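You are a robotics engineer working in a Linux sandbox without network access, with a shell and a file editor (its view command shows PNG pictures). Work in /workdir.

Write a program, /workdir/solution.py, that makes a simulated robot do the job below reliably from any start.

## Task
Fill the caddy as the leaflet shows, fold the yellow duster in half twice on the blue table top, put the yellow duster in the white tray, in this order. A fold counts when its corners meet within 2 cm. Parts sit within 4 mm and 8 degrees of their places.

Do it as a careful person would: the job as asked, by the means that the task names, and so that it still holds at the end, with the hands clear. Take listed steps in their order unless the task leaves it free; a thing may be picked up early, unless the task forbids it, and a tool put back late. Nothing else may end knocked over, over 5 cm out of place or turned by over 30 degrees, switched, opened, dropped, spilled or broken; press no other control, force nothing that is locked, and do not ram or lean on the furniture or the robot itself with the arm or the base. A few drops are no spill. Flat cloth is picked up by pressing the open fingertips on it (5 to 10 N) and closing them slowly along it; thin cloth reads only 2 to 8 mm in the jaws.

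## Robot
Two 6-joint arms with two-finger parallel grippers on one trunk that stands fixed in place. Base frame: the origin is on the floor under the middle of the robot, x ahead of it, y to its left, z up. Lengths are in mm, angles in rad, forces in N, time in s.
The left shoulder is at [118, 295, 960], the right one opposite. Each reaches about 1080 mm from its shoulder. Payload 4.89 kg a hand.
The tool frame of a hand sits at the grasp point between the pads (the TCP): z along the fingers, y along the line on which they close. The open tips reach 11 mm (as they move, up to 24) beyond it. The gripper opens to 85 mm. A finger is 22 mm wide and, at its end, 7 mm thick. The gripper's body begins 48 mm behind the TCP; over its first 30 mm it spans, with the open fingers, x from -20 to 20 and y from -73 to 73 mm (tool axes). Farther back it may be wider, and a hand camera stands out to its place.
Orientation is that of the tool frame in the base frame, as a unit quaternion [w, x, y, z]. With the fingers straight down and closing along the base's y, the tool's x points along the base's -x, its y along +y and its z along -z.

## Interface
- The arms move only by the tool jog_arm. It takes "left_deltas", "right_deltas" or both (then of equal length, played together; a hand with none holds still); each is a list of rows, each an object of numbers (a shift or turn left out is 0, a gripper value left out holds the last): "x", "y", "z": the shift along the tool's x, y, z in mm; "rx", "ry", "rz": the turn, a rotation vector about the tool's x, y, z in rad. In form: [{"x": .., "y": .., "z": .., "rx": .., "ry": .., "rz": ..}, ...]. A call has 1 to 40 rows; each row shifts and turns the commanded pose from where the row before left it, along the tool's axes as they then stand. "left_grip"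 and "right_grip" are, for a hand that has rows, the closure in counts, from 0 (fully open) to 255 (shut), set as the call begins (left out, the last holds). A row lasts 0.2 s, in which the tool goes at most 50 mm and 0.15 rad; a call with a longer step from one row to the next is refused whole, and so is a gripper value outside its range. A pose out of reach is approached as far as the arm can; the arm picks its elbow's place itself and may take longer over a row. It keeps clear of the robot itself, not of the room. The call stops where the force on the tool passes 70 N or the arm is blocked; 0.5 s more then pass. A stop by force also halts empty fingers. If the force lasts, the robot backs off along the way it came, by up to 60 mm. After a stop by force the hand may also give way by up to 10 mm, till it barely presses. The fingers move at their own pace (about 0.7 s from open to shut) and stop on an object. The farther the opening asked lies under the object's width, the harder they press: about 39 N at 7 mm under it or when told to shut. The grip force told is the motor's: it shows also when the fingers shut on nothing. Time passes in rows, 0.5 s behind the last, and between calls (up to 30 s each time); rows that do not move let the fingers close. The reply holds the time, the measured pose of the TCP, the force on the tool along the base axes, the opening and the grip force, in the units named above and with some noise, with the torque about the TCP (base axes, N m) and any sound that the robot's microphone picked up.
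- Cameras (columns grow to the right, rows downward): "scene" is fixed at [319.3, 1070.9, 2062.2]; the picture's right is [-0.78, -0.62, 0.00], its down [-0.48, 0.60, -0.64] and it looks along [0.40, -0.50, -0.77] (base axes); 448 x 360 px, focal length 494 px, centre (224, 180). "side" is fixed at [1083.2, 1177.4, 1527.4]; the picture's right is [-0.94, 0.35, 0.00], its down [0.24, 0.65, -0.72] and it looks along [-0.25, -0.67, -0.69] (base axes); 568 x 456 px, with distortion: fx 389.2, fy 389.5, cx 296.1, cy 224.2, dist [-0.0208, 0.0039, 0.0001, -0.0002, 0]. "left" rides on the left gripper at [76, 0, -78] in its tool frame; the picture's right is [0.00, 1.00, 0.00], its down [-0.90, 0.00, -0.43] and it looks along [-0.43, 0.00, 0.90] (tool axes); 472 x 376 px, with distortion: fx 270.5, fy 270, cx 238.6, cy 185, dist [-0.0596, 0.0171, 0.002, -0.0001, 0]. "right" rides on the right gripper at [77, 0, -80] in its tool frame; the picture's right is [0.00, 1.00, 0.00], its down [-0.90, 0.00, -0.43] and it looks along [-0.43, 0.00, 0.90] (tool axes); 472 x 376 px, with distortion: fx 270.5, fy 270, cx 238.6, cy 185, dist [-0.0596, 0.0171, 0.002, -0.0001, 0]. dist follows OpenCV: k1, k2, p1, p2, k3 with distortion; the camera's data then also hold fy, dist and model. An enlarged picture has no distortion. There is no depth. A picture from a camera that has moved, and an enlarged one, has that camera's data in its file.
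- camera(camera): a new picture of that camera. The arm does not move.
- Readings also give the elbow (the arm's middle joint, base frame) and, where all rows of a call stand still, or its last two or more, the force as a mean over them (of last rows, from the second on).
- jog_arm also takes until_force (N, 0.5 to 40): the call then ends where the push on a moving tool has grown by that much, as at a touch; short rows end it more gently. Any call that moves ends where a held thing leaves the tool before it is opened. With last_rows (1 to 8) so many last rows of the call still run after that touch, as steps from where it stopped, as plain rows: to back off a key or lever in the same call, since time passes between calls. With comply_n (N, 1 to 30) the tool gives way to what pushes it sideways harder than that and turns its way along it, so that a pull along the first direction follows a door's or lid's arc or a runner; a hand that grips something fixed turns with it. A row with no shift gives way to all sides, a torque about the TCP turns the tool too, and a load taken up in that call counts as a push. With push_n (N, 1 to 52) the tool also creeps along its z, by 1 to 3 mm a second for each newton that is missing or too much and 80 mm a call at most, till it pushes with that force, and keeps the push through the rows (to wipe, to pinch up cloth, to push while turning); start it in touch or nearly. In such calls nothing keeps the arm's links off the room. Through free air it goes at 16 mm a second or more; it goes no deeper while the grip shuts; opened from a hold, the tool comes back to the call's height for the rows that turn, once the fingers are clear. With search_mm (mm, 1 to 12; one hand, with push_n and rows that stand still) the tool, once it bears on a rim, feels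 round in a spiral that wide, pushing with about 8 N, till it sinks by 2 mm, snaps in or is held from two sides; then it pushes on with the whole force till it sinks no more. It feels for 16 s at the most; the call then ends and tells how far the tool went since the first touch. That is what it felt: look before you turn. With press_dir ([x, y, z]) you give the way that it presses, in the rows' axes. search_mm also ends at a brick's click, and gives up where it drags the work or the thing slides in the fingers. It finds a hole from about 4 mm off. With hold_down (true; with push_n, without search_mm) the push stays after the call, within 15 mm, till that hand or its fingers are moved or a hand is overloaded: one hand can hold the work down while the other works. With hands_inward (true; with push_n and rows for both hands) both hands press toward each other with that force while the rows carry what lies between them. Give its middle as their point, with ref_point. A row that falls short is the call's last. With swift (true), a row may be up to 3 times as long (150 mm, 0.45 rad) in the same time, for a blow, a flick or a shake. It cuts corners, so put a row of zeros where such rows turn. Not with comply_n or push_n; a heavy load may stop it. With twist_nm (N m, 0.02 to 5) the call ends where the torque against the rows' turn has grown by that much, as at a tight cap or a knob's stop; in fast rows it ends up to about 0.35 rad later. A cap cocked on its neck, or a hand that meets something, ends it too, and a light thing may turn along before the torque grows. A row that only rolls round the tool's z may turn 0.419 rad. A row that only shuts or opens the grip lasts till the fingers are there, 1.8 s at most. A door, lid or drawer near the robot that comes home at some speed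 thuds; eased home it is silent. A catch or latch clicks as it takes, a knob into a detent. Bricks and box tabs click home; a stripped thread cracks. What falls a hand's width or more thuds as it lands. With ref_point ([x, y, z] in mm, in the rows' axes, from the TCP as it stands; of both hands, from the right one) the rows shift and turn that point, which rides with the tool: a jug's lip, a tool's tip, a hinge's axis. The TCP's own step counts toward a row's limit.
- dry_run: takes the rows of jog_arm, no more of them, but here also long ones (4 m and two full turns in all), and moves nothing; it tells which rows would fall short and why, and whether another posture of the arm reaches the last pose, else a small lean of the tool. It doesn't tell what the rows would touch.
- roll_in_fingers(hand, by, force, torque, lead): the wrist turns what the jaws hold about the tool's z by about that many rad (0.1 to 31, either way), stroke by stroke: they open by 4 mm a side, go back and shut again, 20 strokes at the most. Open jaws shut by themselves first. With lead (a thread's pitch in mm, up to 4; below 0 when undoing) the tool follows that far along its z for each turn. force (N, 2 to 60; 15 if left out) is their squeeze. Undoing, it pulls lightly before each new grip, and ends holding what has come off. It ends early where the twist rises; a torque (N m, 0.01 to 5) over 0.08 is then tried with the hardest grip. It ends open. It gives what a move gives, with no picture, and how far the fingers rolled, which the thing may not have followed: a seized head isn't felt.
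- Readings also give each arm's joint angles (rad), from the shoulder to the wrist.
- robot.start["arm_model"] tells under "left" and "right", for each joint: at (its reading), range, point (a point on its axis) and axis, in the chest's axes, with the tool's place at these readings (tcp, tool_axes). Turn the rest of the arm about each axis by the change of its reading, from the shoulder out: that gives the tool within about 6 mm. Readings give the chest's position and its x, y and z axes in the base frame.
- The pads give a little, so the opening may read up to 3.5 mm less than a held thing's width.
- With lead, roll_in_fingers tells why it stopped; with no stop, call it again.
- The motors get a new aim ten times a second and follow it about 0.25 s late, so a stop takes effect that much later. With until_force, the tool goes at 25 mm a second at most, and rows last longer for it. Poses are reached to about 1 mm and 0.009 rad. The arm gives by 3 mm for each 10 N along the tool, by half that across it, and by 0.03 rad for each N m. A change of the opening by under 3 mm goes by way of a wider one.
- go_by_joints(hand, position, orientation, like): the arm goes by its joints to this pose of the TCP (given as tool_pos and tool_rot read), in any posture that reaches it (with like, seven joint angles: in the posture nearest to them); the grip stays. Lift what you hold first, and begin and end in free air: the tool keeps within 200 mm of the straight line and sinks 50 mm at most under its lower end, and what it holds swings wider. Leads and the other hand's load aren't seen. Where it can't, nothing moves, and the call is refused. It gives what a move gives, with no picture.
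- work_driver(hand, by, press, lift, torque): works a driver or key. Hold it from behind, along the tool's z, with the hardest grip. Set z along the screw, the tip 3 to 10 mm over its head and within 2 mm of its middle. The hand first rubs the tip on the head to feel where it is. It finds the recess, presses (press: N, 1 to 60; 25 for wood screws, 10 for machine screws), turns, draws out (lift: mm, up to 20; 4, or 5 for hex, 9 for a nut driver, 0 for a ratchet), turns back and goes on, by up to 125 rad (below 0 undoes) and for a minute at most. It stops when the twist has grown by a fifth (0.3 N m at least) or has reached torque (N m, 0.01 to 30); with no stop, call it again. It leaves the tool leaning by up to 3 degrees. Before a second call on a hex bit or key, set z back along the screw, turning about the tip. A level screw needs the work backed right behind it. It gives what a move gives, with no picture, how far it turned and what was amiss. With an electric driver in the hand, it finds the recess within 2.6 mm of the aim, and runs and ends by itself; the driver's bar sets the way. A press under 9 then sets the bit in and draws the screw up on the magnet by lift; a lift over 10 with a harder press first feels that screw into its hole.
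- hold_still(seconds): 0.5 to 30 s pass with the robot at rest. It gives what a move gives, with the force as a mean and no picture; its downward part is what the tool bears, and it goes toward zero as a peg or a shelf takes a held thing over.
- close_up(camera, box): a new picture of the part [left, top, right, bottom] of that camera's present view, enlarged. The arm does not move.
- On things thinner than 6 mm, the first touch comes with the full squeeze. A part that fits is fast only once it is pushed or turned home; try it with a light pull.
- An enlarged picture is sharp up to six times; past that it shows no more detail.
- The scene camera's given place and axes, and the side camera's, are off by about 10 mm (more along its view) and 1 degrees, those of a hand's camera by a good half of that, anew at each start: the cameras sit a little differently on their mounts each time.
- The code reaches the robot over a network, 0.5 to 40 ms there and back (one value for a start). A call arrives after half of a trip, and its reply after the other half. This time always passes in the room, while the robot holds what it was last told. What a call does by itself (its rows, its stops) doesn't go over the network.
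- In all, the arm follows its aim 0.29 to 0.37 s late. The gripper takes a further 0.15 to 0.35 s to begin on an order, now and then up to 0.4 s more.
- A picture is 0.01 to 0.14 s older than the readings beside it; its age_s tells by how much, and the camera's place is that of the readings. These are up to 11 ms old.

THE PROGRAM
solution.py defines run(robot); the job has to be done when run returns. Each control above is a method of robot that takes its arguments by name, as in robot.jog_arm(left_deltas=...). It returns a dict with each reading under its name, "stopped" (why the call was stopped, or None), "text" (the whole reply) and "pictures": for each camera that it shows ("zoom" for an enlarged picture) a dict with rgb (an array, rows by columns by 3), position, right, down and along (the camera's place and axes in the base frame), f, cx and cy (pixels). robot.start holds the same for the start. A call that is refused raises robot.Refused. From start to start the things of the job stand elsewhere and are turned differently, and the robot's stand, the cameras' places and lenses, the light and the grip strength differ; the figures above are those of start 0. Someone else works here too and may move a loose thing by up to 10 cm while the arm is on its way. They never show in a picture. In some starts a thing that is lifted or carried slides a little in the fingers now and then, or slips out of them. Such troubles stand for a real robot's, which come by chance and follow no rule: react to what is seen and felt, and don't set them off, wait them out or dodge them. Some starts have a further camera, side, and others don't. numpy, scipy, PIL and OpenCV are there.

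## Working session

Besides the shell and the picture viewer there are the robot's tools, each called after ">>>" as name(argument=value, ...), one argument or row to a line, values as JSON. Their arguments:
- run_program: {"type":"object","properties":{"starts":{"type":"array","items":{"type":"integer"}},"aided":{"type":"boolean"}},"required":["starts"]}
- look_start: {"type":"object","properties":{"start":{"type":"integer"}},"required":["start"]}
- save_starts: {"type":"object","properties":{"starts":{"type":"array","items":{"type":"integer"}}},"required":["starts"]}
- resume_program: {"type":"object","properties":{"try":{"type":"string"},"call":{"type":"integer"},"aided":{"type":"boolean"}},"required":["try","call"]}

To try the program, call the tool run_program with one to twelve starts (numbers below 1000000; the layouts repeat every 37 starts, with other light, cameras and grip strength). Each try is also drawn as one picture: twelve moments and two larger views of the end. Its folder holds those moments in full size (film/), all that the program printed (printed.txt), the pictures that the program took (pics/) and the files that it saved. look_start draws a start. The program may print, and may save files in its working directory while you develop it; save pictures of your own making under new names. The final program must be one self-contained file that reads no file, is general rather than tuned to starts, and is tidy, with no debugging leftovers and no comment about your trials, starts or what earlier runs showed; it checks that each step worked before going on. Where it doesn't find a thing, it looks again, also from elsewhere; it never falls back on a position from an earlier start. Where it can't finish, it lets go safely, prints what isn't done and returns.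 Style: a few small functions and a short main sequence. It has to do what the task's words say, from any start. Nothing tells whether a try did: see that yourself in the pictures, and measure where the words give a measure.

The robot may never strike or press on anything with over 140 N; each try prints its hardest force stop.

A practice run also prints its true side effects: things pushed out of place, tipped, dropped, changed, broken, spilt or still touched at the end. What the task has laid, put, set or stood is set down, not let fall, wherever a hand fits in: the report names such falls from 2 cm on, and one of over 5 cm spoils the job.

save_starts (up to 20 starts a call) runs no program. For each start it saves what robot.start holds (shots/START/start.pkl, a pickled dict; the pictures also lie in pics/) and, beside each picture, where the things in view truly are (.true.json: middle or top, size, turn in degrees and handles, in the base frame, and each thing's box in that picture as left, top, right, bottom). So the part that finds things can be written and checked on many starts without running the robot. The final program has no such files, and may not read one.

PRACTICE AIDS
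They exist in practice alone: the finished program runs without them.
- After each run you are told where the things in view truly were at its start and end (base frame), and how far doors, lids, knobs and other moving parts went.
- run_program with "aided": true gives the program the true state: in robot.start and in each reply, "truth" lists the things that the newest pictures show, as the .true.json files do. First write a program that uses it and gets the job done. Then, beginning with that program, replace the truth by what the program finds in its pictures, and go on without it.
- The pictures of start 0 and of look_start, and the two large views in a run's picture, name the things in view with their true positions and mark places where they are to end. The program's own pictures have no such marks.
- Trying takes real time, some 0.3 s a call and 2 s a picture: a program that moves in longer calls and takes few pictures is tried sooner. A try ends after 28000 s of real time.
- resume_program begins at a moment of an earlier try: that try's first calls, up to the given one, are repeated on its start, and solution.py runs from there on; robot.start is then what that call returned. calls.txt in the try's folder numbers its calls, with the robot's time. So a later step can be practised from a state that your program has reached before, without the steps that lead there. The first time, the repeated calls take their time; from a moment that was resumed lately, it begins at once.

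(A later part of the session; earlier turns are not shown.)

```bash
cd /workdir; cat src/10_geom.py src/20_arm.py src/30_view.py
```

```text
"""Fill the track care caddy, fold the yellow duster twice and lay it in the white tray.

Lengths are in mm. A pose is a 4 x 4 matrix; most helpers also take stacks of poses.
"""
import copy
from types import SimpleNamespace

import cv2
import numpy as np
from scipy import linalg, ndimage
from scipy.spatial import cKDTree
from scipy.spatial.transform import Rotation

X, Y, Z = np.eye(3)


class Trouble(Exception):
    """A step did not work out."""


# ---------------------------------------------------------------- geometry

def norm(v):
    return np.linalg.norm(v, axis=-1)


def unit(v):
    return np.asarray(v, float) / np.maximum(norm(v), 1e-9)[..., None]


def dot(a, b):
    return np.sum(a * b, axis=-1)


def pose(shift=(0, 0, 0), turn=(0, 0, 0)):
    """The pose with this position and this rotation vector."""
    shift, turn = np.broadcast_arrays(np.asarray(shift, float), np.asarray(turn, float))
    T = np.zeros(shift.shape[:-1] + (4, 4))
    T[..., :3, :3] = Rotation.from_rotvec(turn.reshape(-1, 3).copy()).as_matrix().reshape(shift.shape + (3,))
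    T[..., :3, 3], T[..., 3, 3] = shift, 1
    return T


def frame(origin, x, z):
    """The pose at origin with this z axis, and its x axis as near to x as can be."""
    origin, x, z = np.broadcast_arrays(origin, x, unit(z))
    y = unit(np.cross(z, x))
    T = pose(origin)
    T[..., :3, :3] = np.stack([np.cross(y, z), y, z], axis=-1)
    return T


def at(T):
    return T[..., :3, 3]


def axis(T, k):
    return T[..., :3, k]


def carry(T, points):
    """Points (n x 3) given in T, expressed in T's parent frame."""
    return np.asarray(points, float) @ np.swapaxes(T[..., :3, :3], -1, -2) + at(T)[..., None, :]


def local(T, points):
    """Points given in T's parent frame, expressed in T."""
    return (points - at(T)) @ T[:3, :3]


def shifted(T, by):
    return pose(by) @ T


def step_between(A, B):
    """Shift and rotation vector that take pose A to pose B, in A's axes."""
    D = np.linalg.inv(A) @ B
    return np.r_[at(D), Rotation.from_matrix(D[:3, :3]).as_rotvec()]


def heading(angle):
    return np.stack([np.cos(angle), np.sin(angle), 0 * angle], axis=-1)


def bearing(v):
    return np.arctan2(v[..., 1], v[..., 0])


def level(v):
    return unit(v * [1, 1, 0])


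def grid(*ranges):
    """All combinations of the ranges' values, one per row."""
    return np.stack(np.meshgrid(*ranges, indexing="ij"), axis=-1).reshape(-1, len(ranges)).astype(float)


# ---------------------------------------------------------------- arms

UPPER_ARM, FOREARM, WRIST_OFFSET, WRIST_LINK, TOOL_LENGTH = 425, 392, 134, 100, 242
REACH = 803
MOST_ROLL = 2.95
FULLY_OPEN = 85


def finger_tip(opening):
    """How far the fingers reach beyond the TCP."""
    return 24 - 13 * (opening / FULLY_OPEN) ** 2.7


def finger_points(opening):
    """Points on the skin of the two fingers and their links (2 x n x 3), in the tool frame."""
    tip, pad = finger_tip(opening), opening / 2
    cuts = np.array([(tip, pad, pad + 7, 11), (tip - 7, pad, pad + 13, 11), (tip - 37, pad, pad + 17, 11),
                     (tip - 47, 0.8 * pad + 2, pad + 31, 19), (-48, 0, 52 + 0.5 * pad, 20), (-90, 0, 63 + 0.2 * pad, 20)])
    cuts = np.concatenate([np.linspace(a, b, n) for a, b, n in zip(cuts, cuts[1:], (2, 5, 3, 4, 4))])
    across, along = np.array([(a, b) for a, b in grid([-1, -0.5, 0, 0.5, 1], [0, 0.33, 0.67, 1]) if abs(a) == 1 or b % 1 == 0]).T
    z, inner, outer, half = cuts.T[..., None]
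    finger = np.stack(np.broadcast_arrays(half * across, inner + along * (outer - inner), z), axis=-1).reshape(-1, 3)
    return np.array([finger, finger * [1, -1, 1]])


HAND_BODY = np.concatenate([
    grid(np.linspace(66, 98, 3), [-14, 0, 14], [-118, -100, -80]),
    grid([-54, -36, 40], [-17, 0, 17], [-124, -103, -82]),
    [np.r_[40 * heading(a)[:2], z] for a, z in grid(np.arange(12) * np.pi / 6, np.arange(-230, -90, 19))]])


class Arm:
    """One arm: its latest readings, its kinematics and its hand camera."""

    def __init__(self, robot, name, readings):
        self.robot, self.name, self.readings = robot, name, readings
        self.side = 1 if name == "left" else -1
        self.shoulder = np.array(robot.start["arm_model"][name]["point"][0]) + robot.start["chest position"]
        self.lens = lens = robot.start["pictures"][name]
        self.camera_in_tool = np.linalg.inv(self.pose) @ frame(lens["position"], lens["right"], lens["along"])
        self.mount_error, self.balance = np.eye(4), None

    @property
    def pose(self):
        return pose(self.readings[self.name + "_tool_pos"],
                    Rotation.from_quat(np.roll(self.readings[self.name + "_tool_rot"], -1)).as_rotvec())

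    @property
    def opening(self):
        return self.readings[self.name + "_grip_width"]

    @property
    def holds(self):
        return self.readings[self.name + "_gripper_force"] > 10 and self.opening > 0.3

    @property
    def force(self):
        return np.array(self.readings[self.name + "_ft_force"])

    def wrist(self, tcp, z):
        """Normal of the arm's plane, direction of the last wrist link, and that link's inner end."""
        centre = tcp - TOOL_LENGTH * z - self.shoulder
        swing = bearing(centre) + self.side * np.arcsin(np.minimum(1, WRIST_OFFSET / norm(centre[..., :2])))
        normal = heading(swing + np.pi / 2)
        link = unit(np.cross(z, normal))
        return normal, link, centre - WRIST_LINK * link + self.side * WRIST_OFFSET * normal

    def roll(self, T):
        _, link, _ = self.wrist(at(T), axis(T, 2))
        return np.arctan2(dot(axis(T, 2), np.cross(link, axis(T, 0))), -dot(link, axis(T, 0)))

    def rolled(self, tcp, z, roll):
        """The tool pose with this position, finger direction and angle of the last joint."""
        _, link, _ = self.wrist(tcp, z)
        return frame(tcp, np.sin(roll)[..., None] * np.cross(z, link) - np.cos(roll)[..., None] * link, z)

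    def reaches(self, T):
        normal, _, inner = self.wrist(at(T), axis(T, 2))
        outward = dot(inner, np.cross(normal, Z))
        return (norm(inner) < REACH) & (outward > 120) & (np.abs(self.roll(T)) < MOST_ROLL)

    def links(self, T):
        """Centres of balls of about 50 mm radius that fill the wrist and the forearm."""
        normal, link, inner = self.wrist(at(T), axis(T, 2))
        span = np.minimum(norm(inner), UPPER_ARM + FOREARM - 1)[..., None]
        ahead = (UPPER_ARM ** 2 - FOREARM ** 2 + span ** 2) / (2 * span)
        elbow = ahead * unit(inner) + np.sqrt(UPPER_ARM ** 2 - ahead ** 2) * np.cross(unit(inner), normal)
        joint = inner - self.side * WRIST_OFFSET * normal
        balls = [joint + s * link for s in (0, 50, 100)] + [inner + self.side * s * normal for s in (-80, -35, 15)]
        balls += [inner + t * (elbow - inner) for t in np.linspace(0.12, 1, 8)]
        return np.stack(balls, axis=-2) + self.shoulder

    def between(self, A, B, count):
        """Poses from A to B on a straight line, with the last joint turning evenly within its range."""
        t = np.arange(1, count + 1) / count
        blend = lambda a, b: a + np.multiply.outer(t, b - a)
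        return self.rolled(blend(at(A), at(B)), unit(blend(axis(A, 2), axis(B, 2))), blend(self.roll(A), self.roll(B)))

    def rows_needed(self, A, B, speed):
        turn = abs(self.roll(B) - self.roll(A)) + norm(axis(B, 2) - axis(A, 2))
        return int(max(norm(at(B) - at(A)) / (0.2 * speed), turn / 0.11)) + 1

    def go(self, *path, **options):
        return move({self: path}, **options)

    def settle_at(self, T, **options):
        """Go to T and trim away what is left of the error."""
        for _ in range(3):
            self.go(T, **options)
            error = step_between(self.pose, T)
            if norm(error[:3]) < 0.6 and norm(error[3:]) < 0.007:
                break

    def grip(self, opening, **options):
        jog({self: [np.zeros(6)] * options.pop("rows", 1)}, opening=opening, **options)


def jog(rows, opening=None, **options):
    """Play rows of steps on one or both arms. True if the call ended at a touch that was asked for."""
    first = next(iter(rows))
    for start in range(0, len(rows[first]), 40):
        call = dict(options)
        for arm, steps in rows.items():
            call[arm.name + "_deltas"] = [dict(zip(("x", "y", "z", "rx", "ry", "rz"), map(float, step)))
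                                          for step in steps[start:start + 40]]
            if opening is not None and start == 0:
                call[arm.name + "_grip"] = int(np.clip(255 - 3 * opening, 0, 255))
        try:
            first.readings.update(first.robot.jog_arm(**call))
        except first.robot.Refused as refusal:
            raise Trouble(f"a move was refused: {refusal}")
        stop = first.readings["stopped"]
        if stop and "as much as was asked" not in stop and ("search_mm" not in options or "left the tool" in stop):
            raise Trouble(f"a move {stop}")
        if stop:
            return True
    return False


def move(paths, speed=200, **options):
    """Take one or both arms through equally many poses, in step with each other."""
    trail = {arm: [arm.pose] for arm in paths}
    for goals in zip(*paths.values()):
        count = max(arm.rows_needed(trail[arm][-1], goal, speed) for arm, goal in zip(paths, goals))
        for arm, goal in zip(paths, goals):
            trail[arm] += list(arm.between(trail[arm][-1], goal, count))
    steps = {arm: np.array([step_between(A, B) for A, B in zip(poses, poses[1:])]) for arm, poses in trail.items()}
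    splits = np.max([norm(s[:, 3:]) // 0.145 for s in steps.values()], axis=0).astype(int) + 1
    rows = {arm: list(np.repeat(s / splits[:, None], splits, axis=0)) for arm, s in steps.items()}
    if "until_force" not in options:
        rows = {arm: r + [np.zeros(6)] for arm, r in rows.items()}
    return jog(rows, **options)


# ---------------------------------------------------------------- pictures

CAMERA_AT = np.array([76.5, 0, -79])
CLEAR_SIGHT = unit([-0.23, 0, 1])


TABLE_TINT = np.array([0.81, 1, 1.21])

# Ranges of hue in degrees, of saturation and of brightness
COLOURS = {
    "table": (195, 228, 0.17, 0.5, 35, 999), "wood": (27, 52, 0.25, 0.7, 70, 999), "yellow": (33, 64, 0.66, 1, 45, 999),
    "blue": (208, 245, 0.5, 1, 25, 999), "red": (-12, 12, 0.55, 1, 45, 999), "black": (-60, 300, 0, 1, 0, 52),
    "white": (-60, 300, 0, 0.2, 85, 999), "pink": (-55, -4, 0.28, 1, 40, 999), "orange": (6, 27, 0.5, 1, 40, 999),
    "brass": (26, 110, 0.12, 1, 15, 999), "bristle": (8, 65, 0.45, 1, 15, 999), "brown": (0, 34, 0.2, 1, 0, 999),
}


class View:
    """A picture without distortion, with the pose of its camera."""

    def __init__(self, picture, arm=None, in_the_way=()):
        rgb, self.f, self.centre = picture["rgb"], picture["f"], np.array([picture["cx"], picture["cy"]])
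        if "dist" in picture:
            lens = lambda fy: np.array([[self.f, 0, self.centre[0]], [0, fy, self.centre[1]], [0, 0, 1]])
            rgb = cv2.undistort(rgb, lens(picture["fy"]), np.array(picture["dist"], float), None, lens(self.f))
        self.rgb, self.size, self.arm = rgb.astype(np.float32), np.array(rgb.shape[1::-1]), arm
        self.told = frame(np.array(picture["position"]), np.array(picture["right"]), np.array(picture["along"]))
        self.clear, self.balance = np.ones(rgb.shape[:2], np.float32), None
        for ball in in_the_way:
            if local(self.camera, ball)[2] > 0:
                self.clear[self.outline(ball[None], 100 / self.pixel_size(ball))] = 0
        if arm:
            for finger in finger_points(arm.opening):
                for piece in (finger[:, 2] > -28, (finger[:, 2] < -20) & (finger[:, 2] > -45)):
                    self.clear[self.outline(carry(arm.pose, finger[piece]), self.f / 40)] = 0
        self.sort_colours()

    def sort_colours(self):
        """Take out the colour cast, as the blue table shows it, and mark the pixels of each colour."""
        rgb = cv2.GaussianBlur(self.rgb, (0, 0), 0.7)
        owner = self.arm or self
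        if owner.balance is None:
            tints = rgb[(rgb[..., 1] > 60) & (self.clear > 0)]
            tints = tints[np.argsort(tints[:, 2] / (tints[:, 0] + 1))][int(0.92 * len(tints)):]
            owner.balance = TABLE_TINT / np.median(tints / tints[:, 1:2], axis=0)
        hsv = cv2.cvtColor(rgb * owner.balance.astype(np.float32), cv2.COLOR_RGB2HSV)
        hsv[..., 0] = (hsv[..., 0] + 60) % 360 - 60
        self.shows = {name: cv2.inRange(hsv, np.float32(r[::2]), np.float32(r[1::2])) > 0 for name, r in COLOURS.items()}

    @property
    def camera(self):
        return self.told @ self.arm.mount_error if self.arm else self.told

    def project(self, points):
        lens = np.array([[self.f, 0, self.centre[0], 0], [0, self.f, self.centre[1], 0], [0, 0, 1, 0]])
        matrix = np.float32(lens @ np.linalg.inv(self.camera))
        p = matrix[:, :3] @ np.float32(points).reshape(-1, 3).T + matrix[:, 3:]
        return (p[:2] / np.maximum(p[2], 1e-3)).T.reshape(np.shape(points)[:-1] + (2,))

    def on_plane(self, pixels, height):
        """Where the pixels' rays meet the level plane at this height."""
        rays = np.insert((pixels - self.centre) / self.f, 2, 1, axis=-1) @ self.camera[:3, :3].T
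        return at(self.camera) + rays * (height - at(self.camera)[2]) / rays[..., 2:]

    def pixel_size(self, point):
        return norm(point - at(self.camera)) / self.f

    def outline(self, points, margin=0):
        """The pixels within the points' convex outline, grown by a margin in pixels."""
        mask = np.zeros(self.rgb.shape[:2], np.uint8)
        hull = cv2.convexHull(np.clip(self.project(points), -9999, 9999).round().astype(np.int32))
        cv2.fillConvexPoly(mask, hull, 1)
        return cv2.distanceTransform(1 - mask, cv2.DIST_L2, 3) <= margin

    def without(self, solids):
        """The same picture, with the outlines of these solids left out."""
        view = copy.copy(self)
        for corners in solids:
            view.clear = view.clear * ~self.outline(corners, 1)
        return view


def sample(image, pixels):
    """The image's values at fractional pixels; zero outside of it."""
    flat = np.clip(pixels, -9, 9999).reshape(-1, 2).astype(np.float32)
    padded = np.resize(flat, (len(flat) // 1024 + 1, 1024, 2))
    values = cv2.remap(np.asarray(image, np.float32), padded, None, cv2.INTER_LINEAR)
    return values.reshape((-1,) + image.shape[2:])[:len(flat)].reshape(pixels.shape[:-1] + image.shape[2:])


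def snap(arm, target=None, width=None):
    """A picture from the hand camera; with a target, enlarged to about this width round it."""
    arm.readings.update(arm.robot.hold_still(seconds=0.5))
    if target is None:
        return View(arm.robot.camera(camera=arm.name)["pictures"][arm.name], arm)
    lens = arm.lens
    camera = arm.pose @ arm.camera_in_tool @ arm.mount_error
    p, size = local(camera, target), np.array(lens["rgb"].shape[1::-1])
    middle = np.array([lens["cx"], lens["cy"]]) + lens["f"] * p[:2] / p[2]
    half = size * np.clip(lens["f"] * width / p[2] / size[1], 1 / 6, 1) / 2
    middle = np.clip(middle, half, size - half)
    box = np.clip(np.r_[middle - half, middle + half], 0, np.r_[size, size])
    return View(arm.robot.close_up(camera=arm.name, box=box.tolist())["pictures"]["zoom"], arm)


def sight_pose(eye, target, yaw):
    """The tool pose that has the camera at eye and the target clear of the fingers in its picture."""
    upright = frame(np.zeros(3), -heading(np.float64(yaw)), -Z)
    now, wanted = upright[:3, :3] @ CLEAR_SIGHT, unit(target - eye)
    swing = unit(np.cross(now, wanted)) * np.arccos(np.clip(now @ wanted, -1, 1))
    return pose(eye, swing) @ upright @ pose(-CAMERA_AT)
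```

```bash
cd /workdir; cat src/50_room.py src/70_plan.py
```

```text
# ---------------------------------------------------------------- the table and the big things on it

TABLE_HEIGHT = 740
TABLE_HALF, BOARD_HALF, TRAY_HALF = np.array([305, 595]), np.array([150, 110]), np.array([110, 110])
BOARD_HEIGHT, TRAY_HEIGHT = 9, 22


class Chart:
    """Square cells on a level rectangle round a pose."""

    def __init__(self, T, half, cell):
        self.pose, self.cell, self.count = T, cell, np.ceil(np.divide(half, cell)).astype(int)
        self.shape = tuple(2 * self.count + 1)
        self.own = grid(*(cell * np.arange(-n, n + 1) for n in self.count), [0]).reshape(self.shape + (3,))
        self.points = carry(T, self.own)

    def read(self, image, points):
        return sample(image, (local(self.pose, points)[..., :2] / self.cell + self.count)[..., ::-1])

    def share(self, views, image_of):
        """For each cell, the mean of the views' images there, and the number of views that see it."""
        total = seen = 0
        for view in views:
            pixels = view.project(self.points)
            total, seen = total + sample(image_of(view) * view.clear, pixels), seen + sample(view.clear, pixels)
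        return total / np.maximum(seen, 0.01), seen

    def best_match(self, evidence, pattern, radius, yaws):
        """The pose at which a pattern, a function of points in its own frame, agrees best with the evidence."""
        patch = Chart(np.eye(4), (radius, radius), self.cell).own
        found = []
        for yaw in yaws:
            kernel = pattern(local(pose(turn=yaw * Z), patch)).astype(np.float32)
            match = cv2.filter2D(np.float32(evidence), -1, kernel / np.abs(kernel).sum(), borderType=cv2.BORDER_CONSTANT)
            found.append((match.max(), yaw, np.unravel_index(match.argmax(), match.shape)))
        quality, yaw, cell = max(found)
        return self.pose @ pose(self.own[cell], yaw * Z), quality


def outside(points, half):
    """How far points lie outside of a rectangle round the origin; negative inside."""
    return np.max(np.abs(points[..., :2]) - half, axis=-1)


def find_rectangle(views, colour, half, chart):
    """The pose of a rectangle of this colour on the chart, and how well it matches."""
    def pattern(points):
        distance = outside(points, half) / chart.cell
        return np.interp(distance, (-0.5, 0.5, 4, 5), (1, -0.5, -0.5, 0))

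    share, _ = chart.share(views, lambda view: view.shows[colour])
    return chart.best_match(share, pattern, norm(half) + 5 * chart.cell, np.radians(np.arange(-90, 90, 2)))


def locate(views, colour, half, chart):
    """The pose of a level rectangle of this colour, fitted to its edges."""
    T, match = find_rectangle(views, colour, half, chart)
    if match < 0.2:
        raise Trouble(f"no {colour} rectangle was found")
    outline = Shape((0, *half, colour), (0.01, *half, colour))
    return fit_edges(outline, facing_away(T), views, (20, 20, 12, 6, 3), (9, 9, 0, 0, 0, 0.03))[0]


def facing_away(T):
    """The same level rectangle, with its x axis pointing away from the robot."""
    return T if axis(T, 0) @ at(T) > 0 else T @ pose(turn=np.pi * Z)


def blobs(mask):
    """The mask's connected pieces, largest first."""
    labels, _ = ndimage.label(mask)
    return (labels == k + 1 for k in np.argsort(-np.bincount(labels.ravel())[1:]))


def box(T, half, depth):
    """The corners of a box whose top is centred on T."""
    return carry(T, grid([-half[0], half[0]], [-half[1], half[1]], [0, -depth]))


def depth_in(mask):
    """For each cell of the mask, the distance in cells to the nearest cell outside of it."""
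    return cv2.distanceTransform(np.uint8(mask), cv2.DIST_L2, 5)


def wide_pieces(mask, radius):
    """What is wider than twice the radius in the mask, with its corners."""
    core = depth_in(mask) > radius
    return ndimage.binary_propagation(core, mask=mask & (depth_in(~core) < 3 * radius))


def duster_pixels(view):
    yellow = ndimage.binary_fill_holes(view.shows["yellow"] & (view.clear > 0))
    return wide_pieces(yellow, 22 / view.pixel_size(view.on_plane(view.centre, TABLE_HEIGHT)))


def find_caddy(view, table):
    """The pose of the caddy's top, told by its dark holes, and how well they match."""
    rims = cKDTree(CADDY.points)

    def pattern(points):
        distance, k = rims.query(points)
        return np.clip(dot(points - CADDY.points[k], CADDY.outward[k]) / 2, -1, 1) * (distance < 7)

    chart = Chart(shifted(table, (BOARD_HEIGHT + CADDY.height) * Z), TABLE_HALF, 2)
    red, _ = chart.share([view], lambda view: view.rgb[..., 0])
    warm, _ = chart.share([view], lambda view: view.shows["wood"] | view.shows["orange"])
    contrast = (red - ndimage.gaussian_filter(red, 6)) * (ndimage.uniform_filter(warm, 9) > 0.6)
    return chart.best_match(contrast, pattern, 110, np.radians(np.arange(-180, 180, 4)))


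class Room:
    """Where the table and the big things on it are."""

    def __init__(self, table):
        self.table, self.chart, self.fine = table, Chart(table, TABLE_HALF + 100, 4), Chart(table, TABLE_HALF + 100, 1.2)
        self.board = self.caddy = self.tray = None
        self.clutter = self.duster = np.zeros(self.chart.shape, bool)

    def on(self, points, *things):
        """Whether the points lie over one of these things."""
        halves = {"table": TABLE_HALF, "board": BOARD_HALF, "caddy": CADDY.half, "tray": TRAY_HALF}
        return np.any([outside(local(getattr(self, name), points), halves[name]) < 0 for name in things], axis=0)

    def ground(self, points):
        """The height of the table, the board or the caddy under the points."""
        heights = np.full(points.shape[:-1], at(self.table)[2])
        for name in ("board", "caddy"):
            heights[self.on(points, name)] = at(getattr(self, name))[2]
        return heights

    def map_duster(self, views):
        share, seen = self.chart.share(views, duster_pixels)
        self.duster = np.where(seen > 0.5, share > 0.6, self.duster) & self.on(self.chart.points, "table")

    def map_clutter(self, views):
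        """Mark all else that hides the table top; the wall behind counts too."""
        points = self.chart.points
        hidden = self.chart.share(views, lambda view: view.shows["table"])[0] < 0.3
        hidden &= self.on(points, "table") | (self.chart.own[..., 0] > 0)
        known = ndimage.binary_dilation(self.on(points, "board", "tray") | self.duster, iterations=4)
        self.clutter = wide_pieces(hidden & ~known, 35 / self.chart.cell)

    def weigh(self, view):
        """Note for each colour how much each pixel speaks for a part of that colour."""
        seen = view.on_plane(grid(*map(np.arange, view.size)).reshape(*view.size, 2).swapaxes(0, 1), at(self.table)[2])
        caddy = view.outline(box(self.caddy, CADDY.half, CADDY.height), 2)
        wood = view.shows["wood"] & (caddy | view.outline(box(self.board, BOARD_HALF, BOARD_HEIGHT), 2))
        free = (view.clear > 0) & ~(caddy & view.shows["brown"])
        bare = free & (outside(local(self.table, seen), TABLE_HALF) < -10)
        bare &= self.chart.read(self.clutter | self.duster, seen) == 0
        bare &= ~view.outline(box(self.tray, TRAY_HALF, TRAY_HEIGHT), 3)
        bare &= ~ndimage.binary_dilation(duster_pixels(view), iterations=2)
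        bare &= np.abs(outside(local(self.board, seen), BOARD_HALF + 4)) > 6 * view.shows["black"] - 1
        against = np.where(view.shows["table"], -1, np.where(wood, -0.5, -0.2)) * bare
        view.evidence = {colour: np.float32(np.where(shows & ~wood, free if colour in ("pink", "blue") else bare, against))
                         for colour, shows in view.shows.items()}


# ---------------------------------------------------------------- keeping clear, and choosing a grasp

HOVER, WALL_HEIGHT = 70, 2000

# Room beside the part for each finger, room to keep round the fingers, and the cost of making do with that
BERTHS = ((8, 6, 0), (5.5, 3.5, 1.5), (13, 3.5, 2), (4, 2, 4))


class Skyline:
    """How high the table is built up at each spot, with these parts on it."""

    def __init__(self, room, parts):
        self.chart, self.base, self.grown = room.fine, at(room.table)[2], {}
        behind = np.maximum.accumulate(room.clutter)
        piles = [np.minimum(2.5 * room.chart.cell * depth + foot * (depth > 0), top)
                 for depth, foot, top in ((np.cumsum(behind, axis=0), 20, 290), (depth_in(room.duster), 5, 65))]
        points = self.chart.points
        self.heights = np.float32(np.max([room.chart.read(np.maximum(*piles), points), room.ground(points) - self.base,
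                                          TRAY_HEIGHT * room.on(points, "tray")], axis=0))
        self.heights[self.chart.own[..., 0] > TABLE_HALF[0]] = WALL_HEIGHT
        for part in parts:
            if part.pose is not None:
                self.add(part.shape, part.pose)

    def add(self, shape, T):
        points = carry(T, np.r_[shape.skin, shape.edge_table[0]])
        cells = np.round(local(self.chart.pose, points)[:, :2] / self.chart.cell + self.chart.count).astype(int)
        np.maximum.at(self.heights, tuple(np.clip(cells, 0, 2 * self.chart.count).T), points[:, 2] - self.base)

    def top(self, points, margin):
        """The height of the highest thing within the margin round each point."""
        if margin not in self.grown:
            size = 2 * round(margin / self.chart.cell) + 1
            kind = cv2.MORPH_ELLIPSE if margin < 20 else cv2.MORPH_RECT
            self.grown[margin] = cv2.dilate(self.heights, cv2.getStructuringElement(kind, (size, size)))
        return self.base + self.chart.read(self.grown[margin], points)

    def gap(self, points, margin):
        return np.min(points[..., 2] - self.top(points, margin), axis=-1)

    def hand_gap(self, arm, poses, opening, margin):
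        """For each pose, how far the arm could sink before it touches something."""
        return np.min([self.gap(carry(poses, finger_points(opening).reshape(-1, 3)), margin),
                       self.gap(carry(poses, HAND_BODY), 14) - 6, self.gap(arm.links(poses), 50) - 55], axis=0)


def travel(arm, sky, goal, load=None, opening=None, speed=200):
    """Go up as far as is needed to pass over everything, then across, then down to the goal."""
    start = arm.pose
    lowest = max(at(start)[2], at(goal)[2], 0 if load is not None else sky.base + 135)
    for height in lowest + np.arange(0, 300, 12):
        up, over = (shifted(T, (height - at(T)[2]) * Z) for T in (start, goal))
        path = np.r_[[up], arm.between(up, over, 40)]
        gap = sky.hand_gap(arm, path, max(arm.opening, opening or 0), 12).min()
        if gap > 12 and (load is None or sky.gap(carry(path, load), 12).min() > 12):
            return arm.go(up, over, goal, speed=speed, opening=opening)
    raise Trouble("there is no free way")


def symmetries(shape):
    """The poses that lay the shape on itself."""
    turns = pose(turn=np.outer(np.arange(0, 6.2, np.pi / (12 if shape.round else 1)), Z))
    return turns if shape.ends_differ else np.r_[turns, turns @ pose(shape.height * Z, np.pi * X)]


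def grasps(shape):
    """For each pair of sides: the width, tool poses in the shape's frame that hold it there, and their costs."""
    widest = shape.rings[:, :2].max(axis=0)
    top = shape.rings[shape.rings[:, 0] > 0.9 * widest[0], 2].max()
    pad = grid(np.linspace(-10, 10, 7), [0], -np.arange(1.5, 35, 3))
    for side in range(1 if shape.round else 2):
        width, span, along = 2 * widest[1 - side], 3.3 if shape.round else widest[side], (X, Y)[side]
        offsets = np.arange(-4, 5) * (max(span, 10) / 4)
        pitch, offset, height = grid(np.arange(-12, 12) * np.pi / 12, offsets, np.arange(top, 0, -1.5 - top / 25)).T[..., None]
        fingers = np.sin(pitch) * along - np.cos(pitch) * Z
        tips = frame(offset * along + height * Z, np.cross(np.cross(Z, along), fingers), fingers)
        touch = carry(tips, pad)
        touching = (np.abs(touch @ along) < span) & (touch[..., 2] > 0) & (touch[..., 2] < top)
        count = np.maximum(touching.sum(axis=1), 1)
        centre = np.sum(touch * touching[..., None], axis=1) / count[:, None]
        lopsided = np.abs(touching @ pad[:, 0]) / count + np.abs(centre @ along) / 2
        costs = (8 if shape.round else 20) / count + 0.12 * lopsided + 0.02 * np.abs(centre[:, 2] - top / 2)
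        yield width, (tips @ pose(-finger_tip(width) * Z))[count > 4], costs[count > 4]


def posture_costs(arm, sky, poses, width):
    """What it costs the arm to take these poses; infinite where it plainly cannot."""
    costs = np.full(poses.shape[:-2], np.inf)
    steep = poses[..., 2, 2] < -0.48
    T = poses[steep]
    tips = grid([-11, 11], [-width / 2 - 9, width / 2 + 9], [finger_tip(width)])
    can = arm.reaches(T) & arm.reaches(shifted(T, HOVER * Z)) & (sky.gap(carry(T, tips), 0) > 1)
    costs[steep] = np.where(can, 3 * np.arccos(np.minimum(-T[:, 2, 2], 1)) ** 1.5 + 0.25 * np.abs(arm.roll(T)), np.inf)
    return costs


def berth_costs(arm, sky, poses, costs, width):
    """The costs with that of a tight spot added, and how wide to open the hand at each pose."""
    untried, openings, extra = np.isfinite(costs), np.zeros(costs.shape), np.full(costs.shape, np.inf)
    for room_for_finger, margin, cost in BERTHS:
        opening, fits = width + 2 * room_for_finger, untried.copy()
        fits[untried] = sky.hand_gap(arm, poses[untried], opening, margin) > 1.5
        extra[fits], openings[fits], untried = cost, opening, untried & ~fits
    return costs + extra, openings


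def plan_transfer(arm, room, part, goal):
    """The best way to take the part from where it is to the goal in one grasp, or None."""
    start = frame(at(part.pose), Z, axis(part.pose, 2)) if part.shape.round and part.pose[2, 2] < 0.98 else part.pose
    ends, skies, best = [T @ symmetries(part.shape) for T in (start, goal)], [], None
    for T in (start, goal):
        skies.append(Skyline(room, [other for other in PARTS if other is not part]))
        skies[-1].add(part.shape, T)
    for width, holds, costs in grasps(part.shape):
        postures = [posture_costs(arm, sky, end[:, None] @ holds, width) for sky, end in zip(skies, ends)]
        least = costs + postures[0].min(axis=0) + postures[1].min(axis=0)
        for batch in np.array_split(np.argsort(least), len(least) // 15):
            if least[batch[0]] >= (best.cost - 0.5 if best else np.inf):
                break
            (picking, pick_openings), (placing, place_openings) = (
                berth_costs(arm, sky, end[:, None] @ holds[batch], posture[:, batch], width)
                for sky, end, posture in zip(skies, ends, postures))
            total = costs[batch] + picking.min(axis=0) + placing.min(axis=0)
            k = total.argmin()
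            i, j = picking[:, k].argmin(), placing[:, k].argmin()
            if total[k] < (best.cost if best else np.inf):
                best = SimpleNamespace(cost=total[k], width=width, hold=holds[batch[k]], start=ends[0][i], goal=ends[1][j],
                                       pick_opening=pick_openings[i, k], place_opening=place_openings[j, k])
    return best


def free_spots(room, parts, near):
    """Bare, flat spots well away from these parts and all else, the nearest to a point first."""
    sky = Skyline(room, parts)
    spots = Chart(room.table, TABLE_HALF - 70, 15).points.reshape(-1, 3)
    spots[:, 2] = room.ground(spots)
    rim = np.abs(outside(local(room.board, spots), BOARD_HALF))
    spots = spots[(sky.top(spots, 50) < spots[:, 2] + 10) & (rim > 40) & ~room.on(spots, "caddy")]
    return spots[np.argsort(norm(spots - near))]
```

```bash
cd /workdir; cat src/75_look.py src/80_caddy.py src/99_main.py dev.py
```

```text
# ---------------------------------------------------------------- looking round

def look(arm, table, target, offset, turn=0, width=None, sky=None):
    """A picture of the target from this offset in the table's axes, or from as near to there as the arm gets."""
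    eye = target + table[:3, :3] @ offset
    for _ in range(40):
        T = sight_pose(eye, target, bearing(axis(table, 0)) + turn)
        if not arm.reaches(T):
            eye = eye + 15 * level(arm.shoulder - eye)
        elif sky and sky.hand_gap(arm, T, FULLY_OPEN, 12) < 20:
            eye = eye + 12 * Z - 6 * axis(table, 0)
        else:
            break
    opening = None if arm.holds else FULLY_OPEN
    if sky:
        travel(arm, sky, T, opening=opening, speed=240)
    else:
        arm.go(T, opening=opening, speed=240)
    return snap(arm, target if width else None, width)


def park(arm):
    arm.go(frame(np.array([440, 450 * arm.side, 1100]), -X, -Z), speed=240)


def find_table(robot, arms):
    """The table's rough pose from the fixed cameras; if they don't show it, again with the arms drawn back."""
    pictures = robot.start["pictures"]
    names = [name for name in pictures if name not in ("left", "right")]
    for _ in range(2):
        in_the_way = np.concatenate([arm.links(arm.pose) for arm in arms])
        views = [View(pictures[name], in_the_way=in_the_way) for name in names]
        table, match = find_rectangle(views, "table", TABLE_HALF + 20, Chart(pose((600, 0, TABLE_HEIGHT)), (1300, 1500), 20))
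        if match > 0.2:
            return facing_away(table)
        for arm in arms:
            park(arm)
        pictures = {name: robot.camera(camera=name)["pictures"][name] for name in names}
    raise Trouble("the blue table was not found")


def best_caddy(views, table):
    finds = [find_caddy(view, table) for view in views if view.shows["wood"].mean() > 0.04]
    return max(finds, key=lambda find: find[1], default=(table, 0))


def overview(arm, table):
    """Pictures of the whole table from high up, and the pose of the caddy in them."""
    views = []
    for x, ys in ((-150, (-390, -130, 130, 390)), (-50, (260, 0, -260))):
        views += [look(arm, table, carry(table, [(x, y, 0)])[0], (-130, 0, 470)) for y in ys]
        caddy, match = best_caddy(views[-len(ys):], table)
        if match > 22:
            return views, caddy
    raise Trouble("the caddy was not found")


def explore(arm, table):
    """Calibrate the hand's camera on the caddy's holes, and find the big things on the table."""
    views, caddy = overview(arm, table)
    stands = (((-30, 110, 270), -1.3), ((-10, 0, 290), 0), ((-30, -110, 270), 1.3), ((-150, 0, 250), 0))
    near = [look(arm, caddy, at(caddy), offset, turn, 190) for offset, turn in stands]
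    views += [look(arm, caddy, carry(caddy, [(-40, y, 0)])[0], (-30, 0, 300)) for y in (-130, 130)]
    caddy, edges = fit_edges(CADDY, caddy, near + views, (12, 12, 9, 9, 6, 6, 4, 3, 2, 1.5, 1.5), (30, 30, 30, 0, 0, 0.1), calibrate=True)
    if fit_edges(CADDY, caddy, near, (1.5,), np.zeros(6))[1] < 0.5:
        raise Trouble("the camera could not be calibrated on the caddy")
    table = shifted(table, (at(caddy)[2] - CADDY.height - BOARD_HEIGHT - at(table)[2]) * Z)
    room = Room(locate(views, "table", TABLE_HALF, Chart(table, TABLE_HALF + 200, 10)))
    room.caddy = caddy
    room.board = locate(views, "wood", BOARD_HALF, Chart(shifted(room.table, BOARD_HEIGHT * Z), TABLE_HALF, 6))
    room.tray = locate(views, "white", TRAY_HALF, Chart(shifted(room.table, TRAY_HEIGHT * Z), TABLE_HALF, 6))
    room.map_duster(views)
    room.map_clutter(views)
    return room


def track_caddy(room, views, start):
    """Fit the caddy anew, from this pose, to the rims that the parts leave in sight; they move along with it."""
    placed = [part for part in PARTS if part.placed]
    views = [view.without([carry(hole_of(start, part), part.shape.corners.clip([-99, -99, CADDY.depth], None))
                           for part in placed]) for view in views]
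    caddy, edges = fit_edges(CADDY, start, views, (6, 4, 3, 2, 1.5, 1.5), (3, 3, 0, 0, 0, 0.01))
    if edges > 0.45 and norm(carry(caddy, CADDY.points) - carry(room.caddy, CADDY.points)).max() > 1.5:
        room.caddy = caddy
        for part in placed:
            part.pose = hole_of(caddy, part)
    return edges > 0.45


def survey(arm, room, whole_table=False):
    """Look over the board and its surroundings, or over the whole table, and find the parts that are still loose."""
    middle = 0 if whole_table else local(room.table, at(room.board))[1] - 40
    front = [(-200, y, -110) for y in np.arange(-450, 451, 180) if whole_table or abs(y) < 300]
    back = [(-100 + 60 * whole_table, y, -10) for y in np.arange(420, -421, -210) if whole_table or abs(y) < 300]
    sky = Skyline(room, PARTS)
    views = [look(arm, room.table, carry(room.table, [(x, middle + y, 0)])[0], (lean, 0, 320), sky=sky)
             for x, y, lean in front + back]
    if not track_caddy(room, views, room.caddy):
        track_caddy(room, views, best_caddy(views, room.table)[0])
    room.map_duster(views)
    for view in views:
        room.weigh(view)
    for part in sorted(PARTS, key=lambda part: (not part.placed, PLAINEST_FIRST.index(part.shape.colours[0]))):
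        if not part.placed:
            fits = search(room, part, views)
            part.leads = [T for score, _, T in fits[:3] if score > 0.14]
            part.pose = part.leads[0] if part.leads else None
        for view in views if part.pose is not None else ():
            explain(view, part)


def close_look(arm, room, part, offset):
    """An enlarged picture of the part, without the parts that stand in front of it."""
    middle = middle_of(part)
    view = look(arm, room.table, middle, offset, width=55 + 0.7 * part.shape.height, sky=Skyline(room, PARTS))
    nearer = lambda other: norm((middle_of(other) - at(view.camera))[:2]) < norm((middle - at(view.camera))[:2])
    view = view.without([carry(other.pose, other.shape.corners) for other in PARTS if other.placed and nearer(other)])
    room.weigh(view)
    return view


def inspect(arm, room, part):
    """Follow the part's leads till enlarged pictures show it, and fit its pose to them; returns the pictures."""
    for part.pose in part.leads:
        views = []
        for offset in ((-90, 70, 220), (10, -70, 230), (-100, -50, 210)):
            views.append(close_look(arm, room, part, offset))
            if len(views) > 1:
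                spots = middle_of(part) + grid(range(-15, 16, 3), range(-15, 16, 3), [0])
                poses = [part.pose, *likely_poses(room, part.shape, views, spots)]
                _, edges, T = best_fit(room, part.shape, views, poses, 12)
                if edges > 0.5:
                    part.pose, part.leads = T, [T]
                    return views
    part.pose, part.leads = None, []
    raise Trouble(f"the {part.name} was not found")


# ---------------------------------------------------------------- filling the caddy

def pick(arm, room, part, plan, views):
    """Look once more from just above the part, then take it."""
    travel(arm, Skyline(room, PARTS), shifted(plan.start @ plan.hold, HOVER * Z), opening=plan.pick_opening)
    view = snap(arm, middle_of(part), 40 + part.shape.height)
    seen, edges = fit_edges(part.shape, plan.start, [view], (3, 2, 1.5), (2, 2, 0, 0, 0, 0.05))
    if edges < 0.35 or norm(at(seen) - at(plan.start)) > 3:
        raise Trouble(f"the {part.name} has moved")
    target = fit_edges(part.shape, plan.start, views + [view], (2, 1.5), FLAT)[0] @ plan.hold
    arm.settle_at(shifted(target, HOVER * Z))
    if arm.go(target, until_force=6) and at(arm.pose)[2] > at(target)[2] + 2:
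        raise Trouble(f"the fingers met something on their way to the {part.name}")
    arm.settle_at(target)
    part.pose = None
    arm.grip(0)
    if abs(arm.opening + 1.5 - plan.width) > 4:
        raise Trouble(f"the fingers did not close on the {part.name}")


def seen_hold(arm, part, hold):
    """The tool's pose on the held part: as it was, unless the hand's camera clearly shows that the part has slid."""
    tool, pads = arm.pose, pose(10 * Z)
    held = tool @ np.linalg.inv(hold)
    view = snap(arm, middle_of(part, held), 25 + part.shape.height)
    fits = []
    for drop, turn in grid([0, 4, 8, 12], [0, -0.12, 0.12]):
        slid = shifted(tool, -drop * Z) @ pads @ pose(turn=turn * Y) @ np.linalg.inv(hold @ pads)
        T, edges = fit_edges(part.shape, slid, [view], (3, 2, 1.5, 1, 1), (3, 0.3, 3, 0, 0.1, 0), tool[:3, :3])
        step = step_between(held @ hold @ pads, T @ hold @ pads)
        slide = norm(step[:3]) + 40 * norm(step[3:])
        fits.append((edges - 0.015 * slide + 0.05 * (slide < 5), edges, slide, T))
    _, edges, slide, T = max(fits, key=lambda fit: fit[0])
    return np.linalg.inv(T) @ tool if edges > 0.4 and slide > 8 else hold


def lower(arm, target):
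    """Lower the hand gently to the target and a little beyond, till something bears."""
    arm.go(shifted(target, -8 * Z), speed=12, until_force=4)


def release(arm, part, plan):
    arm.grip(plan.place_opening)
    part.pose, part.leads = plan.goal, [plan.goal]
    arm.go(shifted(arm.pose, HOVER * Z), speed=100)


def carry_to(arm, room, part, plan, height):
    """Bring the held part to this height above its goal."""
    load = carry(np.linalg.inv(plan.hold), part.shape.skin[:400])
    travel(arm, Skyline(room, PARTS), shifted(plan.goal @ plan.hold, height * Z), load)
    plan.hold = seen_hold(arm, part, plan.hold)


def insert(arm, room, part, plan):
    """Put the held part in its hole, feeling for the hole where the part bears on its rim."""
    goal_on_caddy = np.linalg.inv(room.caddy) @ plan.goal
    for _ in range(3):
        carry_to(arm, room, part, plan, CADDY.depth + 22)
        held = carry(arm.pose @ np.linalg.inv(plan.hold), part.shape.corners)
        track_caddy(room, [snap(arm).without([held])], room.caddy)
        plan.goal = room.caddy @ goal_on_caddy
        target = plan.goal @ plan.hold
        arm.settle_at(shifted(target, (CADDY.depth + 5) * Z))
        lower(arm, target)
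        if 9 < at(arm.pose)[2] - at(target)[2] < CADDY.depth + 8:
            arm.grip(None, push_n=8, search_mm=3, press_dir=(-arm.pose[2, :3]).tolist())
        if at(arm.pose)[2] - at(target)[2] < 9:
            return release(arm, part, plan)
        arm.go(shifted(arm.pose, 20 * Z), speed=100)
    raise Trouble(f"the {part.name} does not go into its hole")


def in_its_hole(room, part):
    hole = hole_of(room.caddy, part)
    upright = abs(part.pose[2, 2]) > 0.99 and (part.pose[2, 2] > 0 or not part.shape.ends_differ)
    return upright and norm(middle_of(part) - middle_of(part, hole)) < 4


def seen_seated(arm, room, part):
    """Whether the part is seen from two sides to sit in its hole."""
    views = [close_look(arm, room, part, (-100, side, 210)) for side in (-80, 80)]
    part.pose, edges = fit_edges(part.shape, part.pose, views, (5, 3, 2, 1.5), (2, 2, 1, 0.02, 0.02, 0.02), ground=room.ground)
    track_caddy(room, [view.without([carry(part.pose, part.shape.corners)]) for view in views], room.caddy)
    return edges > 0.5 and in_its_hole(room, part)


def put_aside(arm, room, part, views, away_from):
    """Stand the part on a free spot, or else lay it there with its top toward the robot; false if neither can be done."""
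    spots = free_spots(room, [other for other in PARTS if other is not part], at(part.pose))
    spots = spots[norm(spots - away_from) > 110][:40:13]
    ways = [shifted(room.table, -at(room.table)) @ pose(turn=tilt * Y) @ pose(turn=turn * Z)
            for tilt, turn in grid([0, -np.pi / 2], [0] if part.shape.round else [0, np.pi / 2])]
    plans = (plan_transfer(arm, room, part, goal) for way in ways for goal in laid_down(room, part.shape, spots, way)[0])
    plan = next(filter(None, plans), None)
    if plan:
        pick(arm, room, part, plan, views)
        carry_to(arm, room, part, plan, 22)
        lower(arm, plan.goal @ plan.hold)
        release(arm, part, plan)
    return plan is not None


def make_room(arm, room, part):
    """Move the loose part that stands nearest to this one out of the way; false if none is near or can be taken."""
    distance = lambda other: norm(middle_of(other) - middle_of(part))
    loose = [other for other in PARTS if other is not part and not other.placed and other.leads]
    return any(put_aside(arm, room, other, inspect(arm, room, other), middle_of(part))
               for other in sorted(loose, key=distance) if distance(other) < 90)


def advance(arm, room, part):
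    """Put the part in its hole or, where that takes more than one grasp, get one step nearer to it."""
    views = inspect(arm, room, part)
    part.placed = in_its_hole(room, part)
    if part.placed:
        return
    plan = plan_transfer(arm, room, part, hole_of(room.caddy, part))
    if not plan or (plan.cost > 9 and part.pose[2, 2] < 0.7):
        if put_aside(arm, room, part, views, at(room.caddy)):
            return
    if plan:
        pick(arm, room, part, plan, views)
        insert(arm, room, part, plan)
        part.placed = seen_seated(arm, room, part)
    elif not make_room(arm, room, part):
        raise Trouble(f"the {part.name} cannot be got at")


def let_go(arm, room):
    """Put what the hand still holds on a free spot, and raise the hand."""
    if arm.holds:
        arm.go(shifted(arm.pose, 30 * Z), speed=100)
        spot = free_spots(room, PARTS, at(arm.pose))[0]
        travel(arm, Skyline(room, PARTS), shifted(arm.pose, spot + 130 * Z - at(arm.pose)), grid([-30, 30], [-30, 30], [90]))
        arm.go(shifted(arm.pose, -130 * Z), speed=25, until_force=4)
    arm.grip(arm.opening + 10)
    arm.go(shifted(arm.pose, 60 * Z), speed=100)


def fill_caddy(arm, room):
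    survey(arm, room)
    for part in PARTS:
        misses = 0
        for _ in range(8):
            try:
                advance(arm, room, part)
            except Trouble as trouble:
                print(trouble)
                misses += not part.leads
                let_go(arm, room)
                survey(arm, room, whole_table=misses % 2 == 0 and misses > 0)
            if part.placed:
                part.pose = hole_of(room.caddy, part)
                break
        else:
            print(f"the {part.name} is not in the caddy")


def run(robot):
    readings = dict(robot.start)
    arms = [Arm(robot, name, readings) for name in ("left", "right")]
    table = find_table(robot, arms)
    main, helper = sorted(arms, key=lambda arm: norm(arm.shoulder - at(table)))
    park(helper)
    room = explore(main, table)
    fill_caddy(main, room)


# ======== development harness (not part of the final program)
import pickle, time, traceback, builtins, functools
_run = run
np.set_printoptions(suppress=True, precision=1, linewidth=200)
def _offline(r): return type(r).__name__ == 'Replay'
class _Rec:
    def __init__(s, robot):
        s.robot, s.Refused, s.start, s.calls, s.truth, s.t = robot, robot.Refused, robot.start, [], {}, 0
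        s.f = open('rec.pkl', 'wb') if not _offline(robot) else None
        s.keep('start', {}, robot.start)
    def keep(s, name, k, r):
        s.calls.append(name); s.t = r.get('time_s', s.t)
        for t in r.get('truth') or []:
            o = s.truth.get(t['name']); c = lambda t: np.array(t.get('centre', t.get('top')), float)
            if o and norm(c(t) - c(o)) > 4 and t['name'] != _HELD[0] and _L and 'duster' not in t['name']: log('  moved', t['name'], c(t) - c(o), t.get('tilt'))
            s.truth[t['name']] = t
        if r.get('stopped') and 'as much as was asked' not in r['stopped'] and _L: log('  stop:', r['stopped'][:110])
        if s.f:
            r = dict(r, text=r.get('text', '')[:300] if r.get('stopped') or k.get('search_mm') else ''); r['truth'] = [{q: t.get(q) for q in ('name', 'centre', 'top', 'yaw', 'tilt', 'own_corners', 'lies_open', 'top_z') if q in t} for t in r.get('truth') or []]; k = {q: (len(v) if q.endswith('deltas') else v) for q, v in k.items()}; r['pictures'] = {n: dict(p, rgb=None) for n, p in (r.get('pictures') or {}).items()}
            pickle.dump((name, k, r), s.f); s.f.flush()
    def __getattr__(s, name):
        def call(**k):
            try: r = getattr(s.robot, name)(**k)
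            except s.Refused as e:
                s.keep(name, k, {'refused': str(e)}); raise
            s.keep(name, k, r); return r
        return call
_R = None; _L = None; _HELD = [None]
def log(*a):
    _L.write('%5.0f #%d ' % (_R.t, len(_R.calls) - 1) + ' '.join(('%.2f' % x) if isinstance(x, float) else str(x) for x in a) + '\n'); _L.flush()
_TROUBLES = [0]
class _Enough(BaseException): pass
def print(*a):
    log('!!', *a); _TROUBLES[0] += 1
    if _TROUBLES[0] >= _MOST and not _offline(_R.robot): raise _Enough()
_MOST = 4
def _err(part, T=None):
    T = part.pose if T is None else T; t = _R.truth.get(part.name)
    if T is None or not t: return '-'
    c = carry(T, [[0, 0, part.shape.height / 2]])[0]; tilt = np.degrees(np.arccos(np.clip(T[2, 2], -1, 1)))
    return '%s/%.0f(%d)' % (c - t['centre'] if norm(c - t['centre']) > 1.8 else 'ok', tilt, t['tilt'])
def _after(name, f):
    g = globals()[name]
    @functools.wraps(g)
    def h(*a, **k):
        r = g(*a, **k); f(r, *a, **k); return r
    globals()[name] = h
_after('explore', lambda r, arm, t: log('room', at(r.table), np.degrees(bearing(axis(r.table, 0))), 'caddy', at(r.caddy) - _R.truth.get('track care caddy', {}).get('centre', 0), 'mount', at(arm.mount_error)))
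_after('survey', lambda r, *a, **k: log('survey', *[p.name.replace('wheel ', '')[:4] + ':' + _err(p) for p in PARTS if not p.placed and (p.pose is None or not _R.truth.get(p.name) or norm(middle_of(p) - _R.truth[p.name]['centre']) > 4)]))
_after('inspect', lambda r, arm, room, p: log('inspect', p.name, len(r), _err(p)))
_after('plan_transfer', lambda r, *a: (not r or r.cost > 4) and log('plan', *([r.cost, 'tilts', int(np.degrees(np.arccos(min(1, -(r.start @ r.hold)[2, 2])))), int(np.degrees(np.arccos(min(1, -(r.goal @ r.hold)[2, 2])))), 'open', r.pick_opening, r.place_opening] if r else [None])))
_after('pick', lambda r, arm, room, p, *a: _HELD.__setitem__(0, p.name))
_c = [None]
def _tc(r, room, views, *a):
    if not r and len(views) > 2 or (_c[0] is not None and room.caddy is not _c[0]): log('caddy', r, len(views), at(room.caddy) - _R.truth.get('track care caddy', {}).get('centre', 0))
    _c[0] = room.caddy
_after('track_caddy', _tc)
_after('lower', lambda r, arm, t: at(arm.pose)[2] - at(t)[2] > 3 and log('lowered', at(arm.pose)[2] - at(t)[2]))
_after('seen_hold', lambda r, arm, p, hold: (r is not hold or not _err(p, arm.pose @ np.linalg.inv(r)).startswith('ok')) and log('hold', step_between(r, hold) * [1, 1, 1, 57, 57, 57] if r is not hold else 'kept', 'true', _err(p, arm.pose @ np.linalg.inv(r))))
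_after('seen_seated', lambda r, arm, room, p: log('seated', r, _err(p)))
_after('put_aside', lambda r, arm, room, p, *a: log('aside', p.name, r))
def run(robot):
    global _R, _L
    _L = open('log.txt' if not _offline(robot) else '/tmp/replay_log.txt', 'w'); _R = _Rec(robot)
    try: _run(_R)
    except _Enough: pass
    except Exception:
        log(traceback.format_exc()[-900:])
        if _offline(robot): raise
    log('end, cpu', time.process_time()); _L.close(); _R.f and _R.f.close()
```

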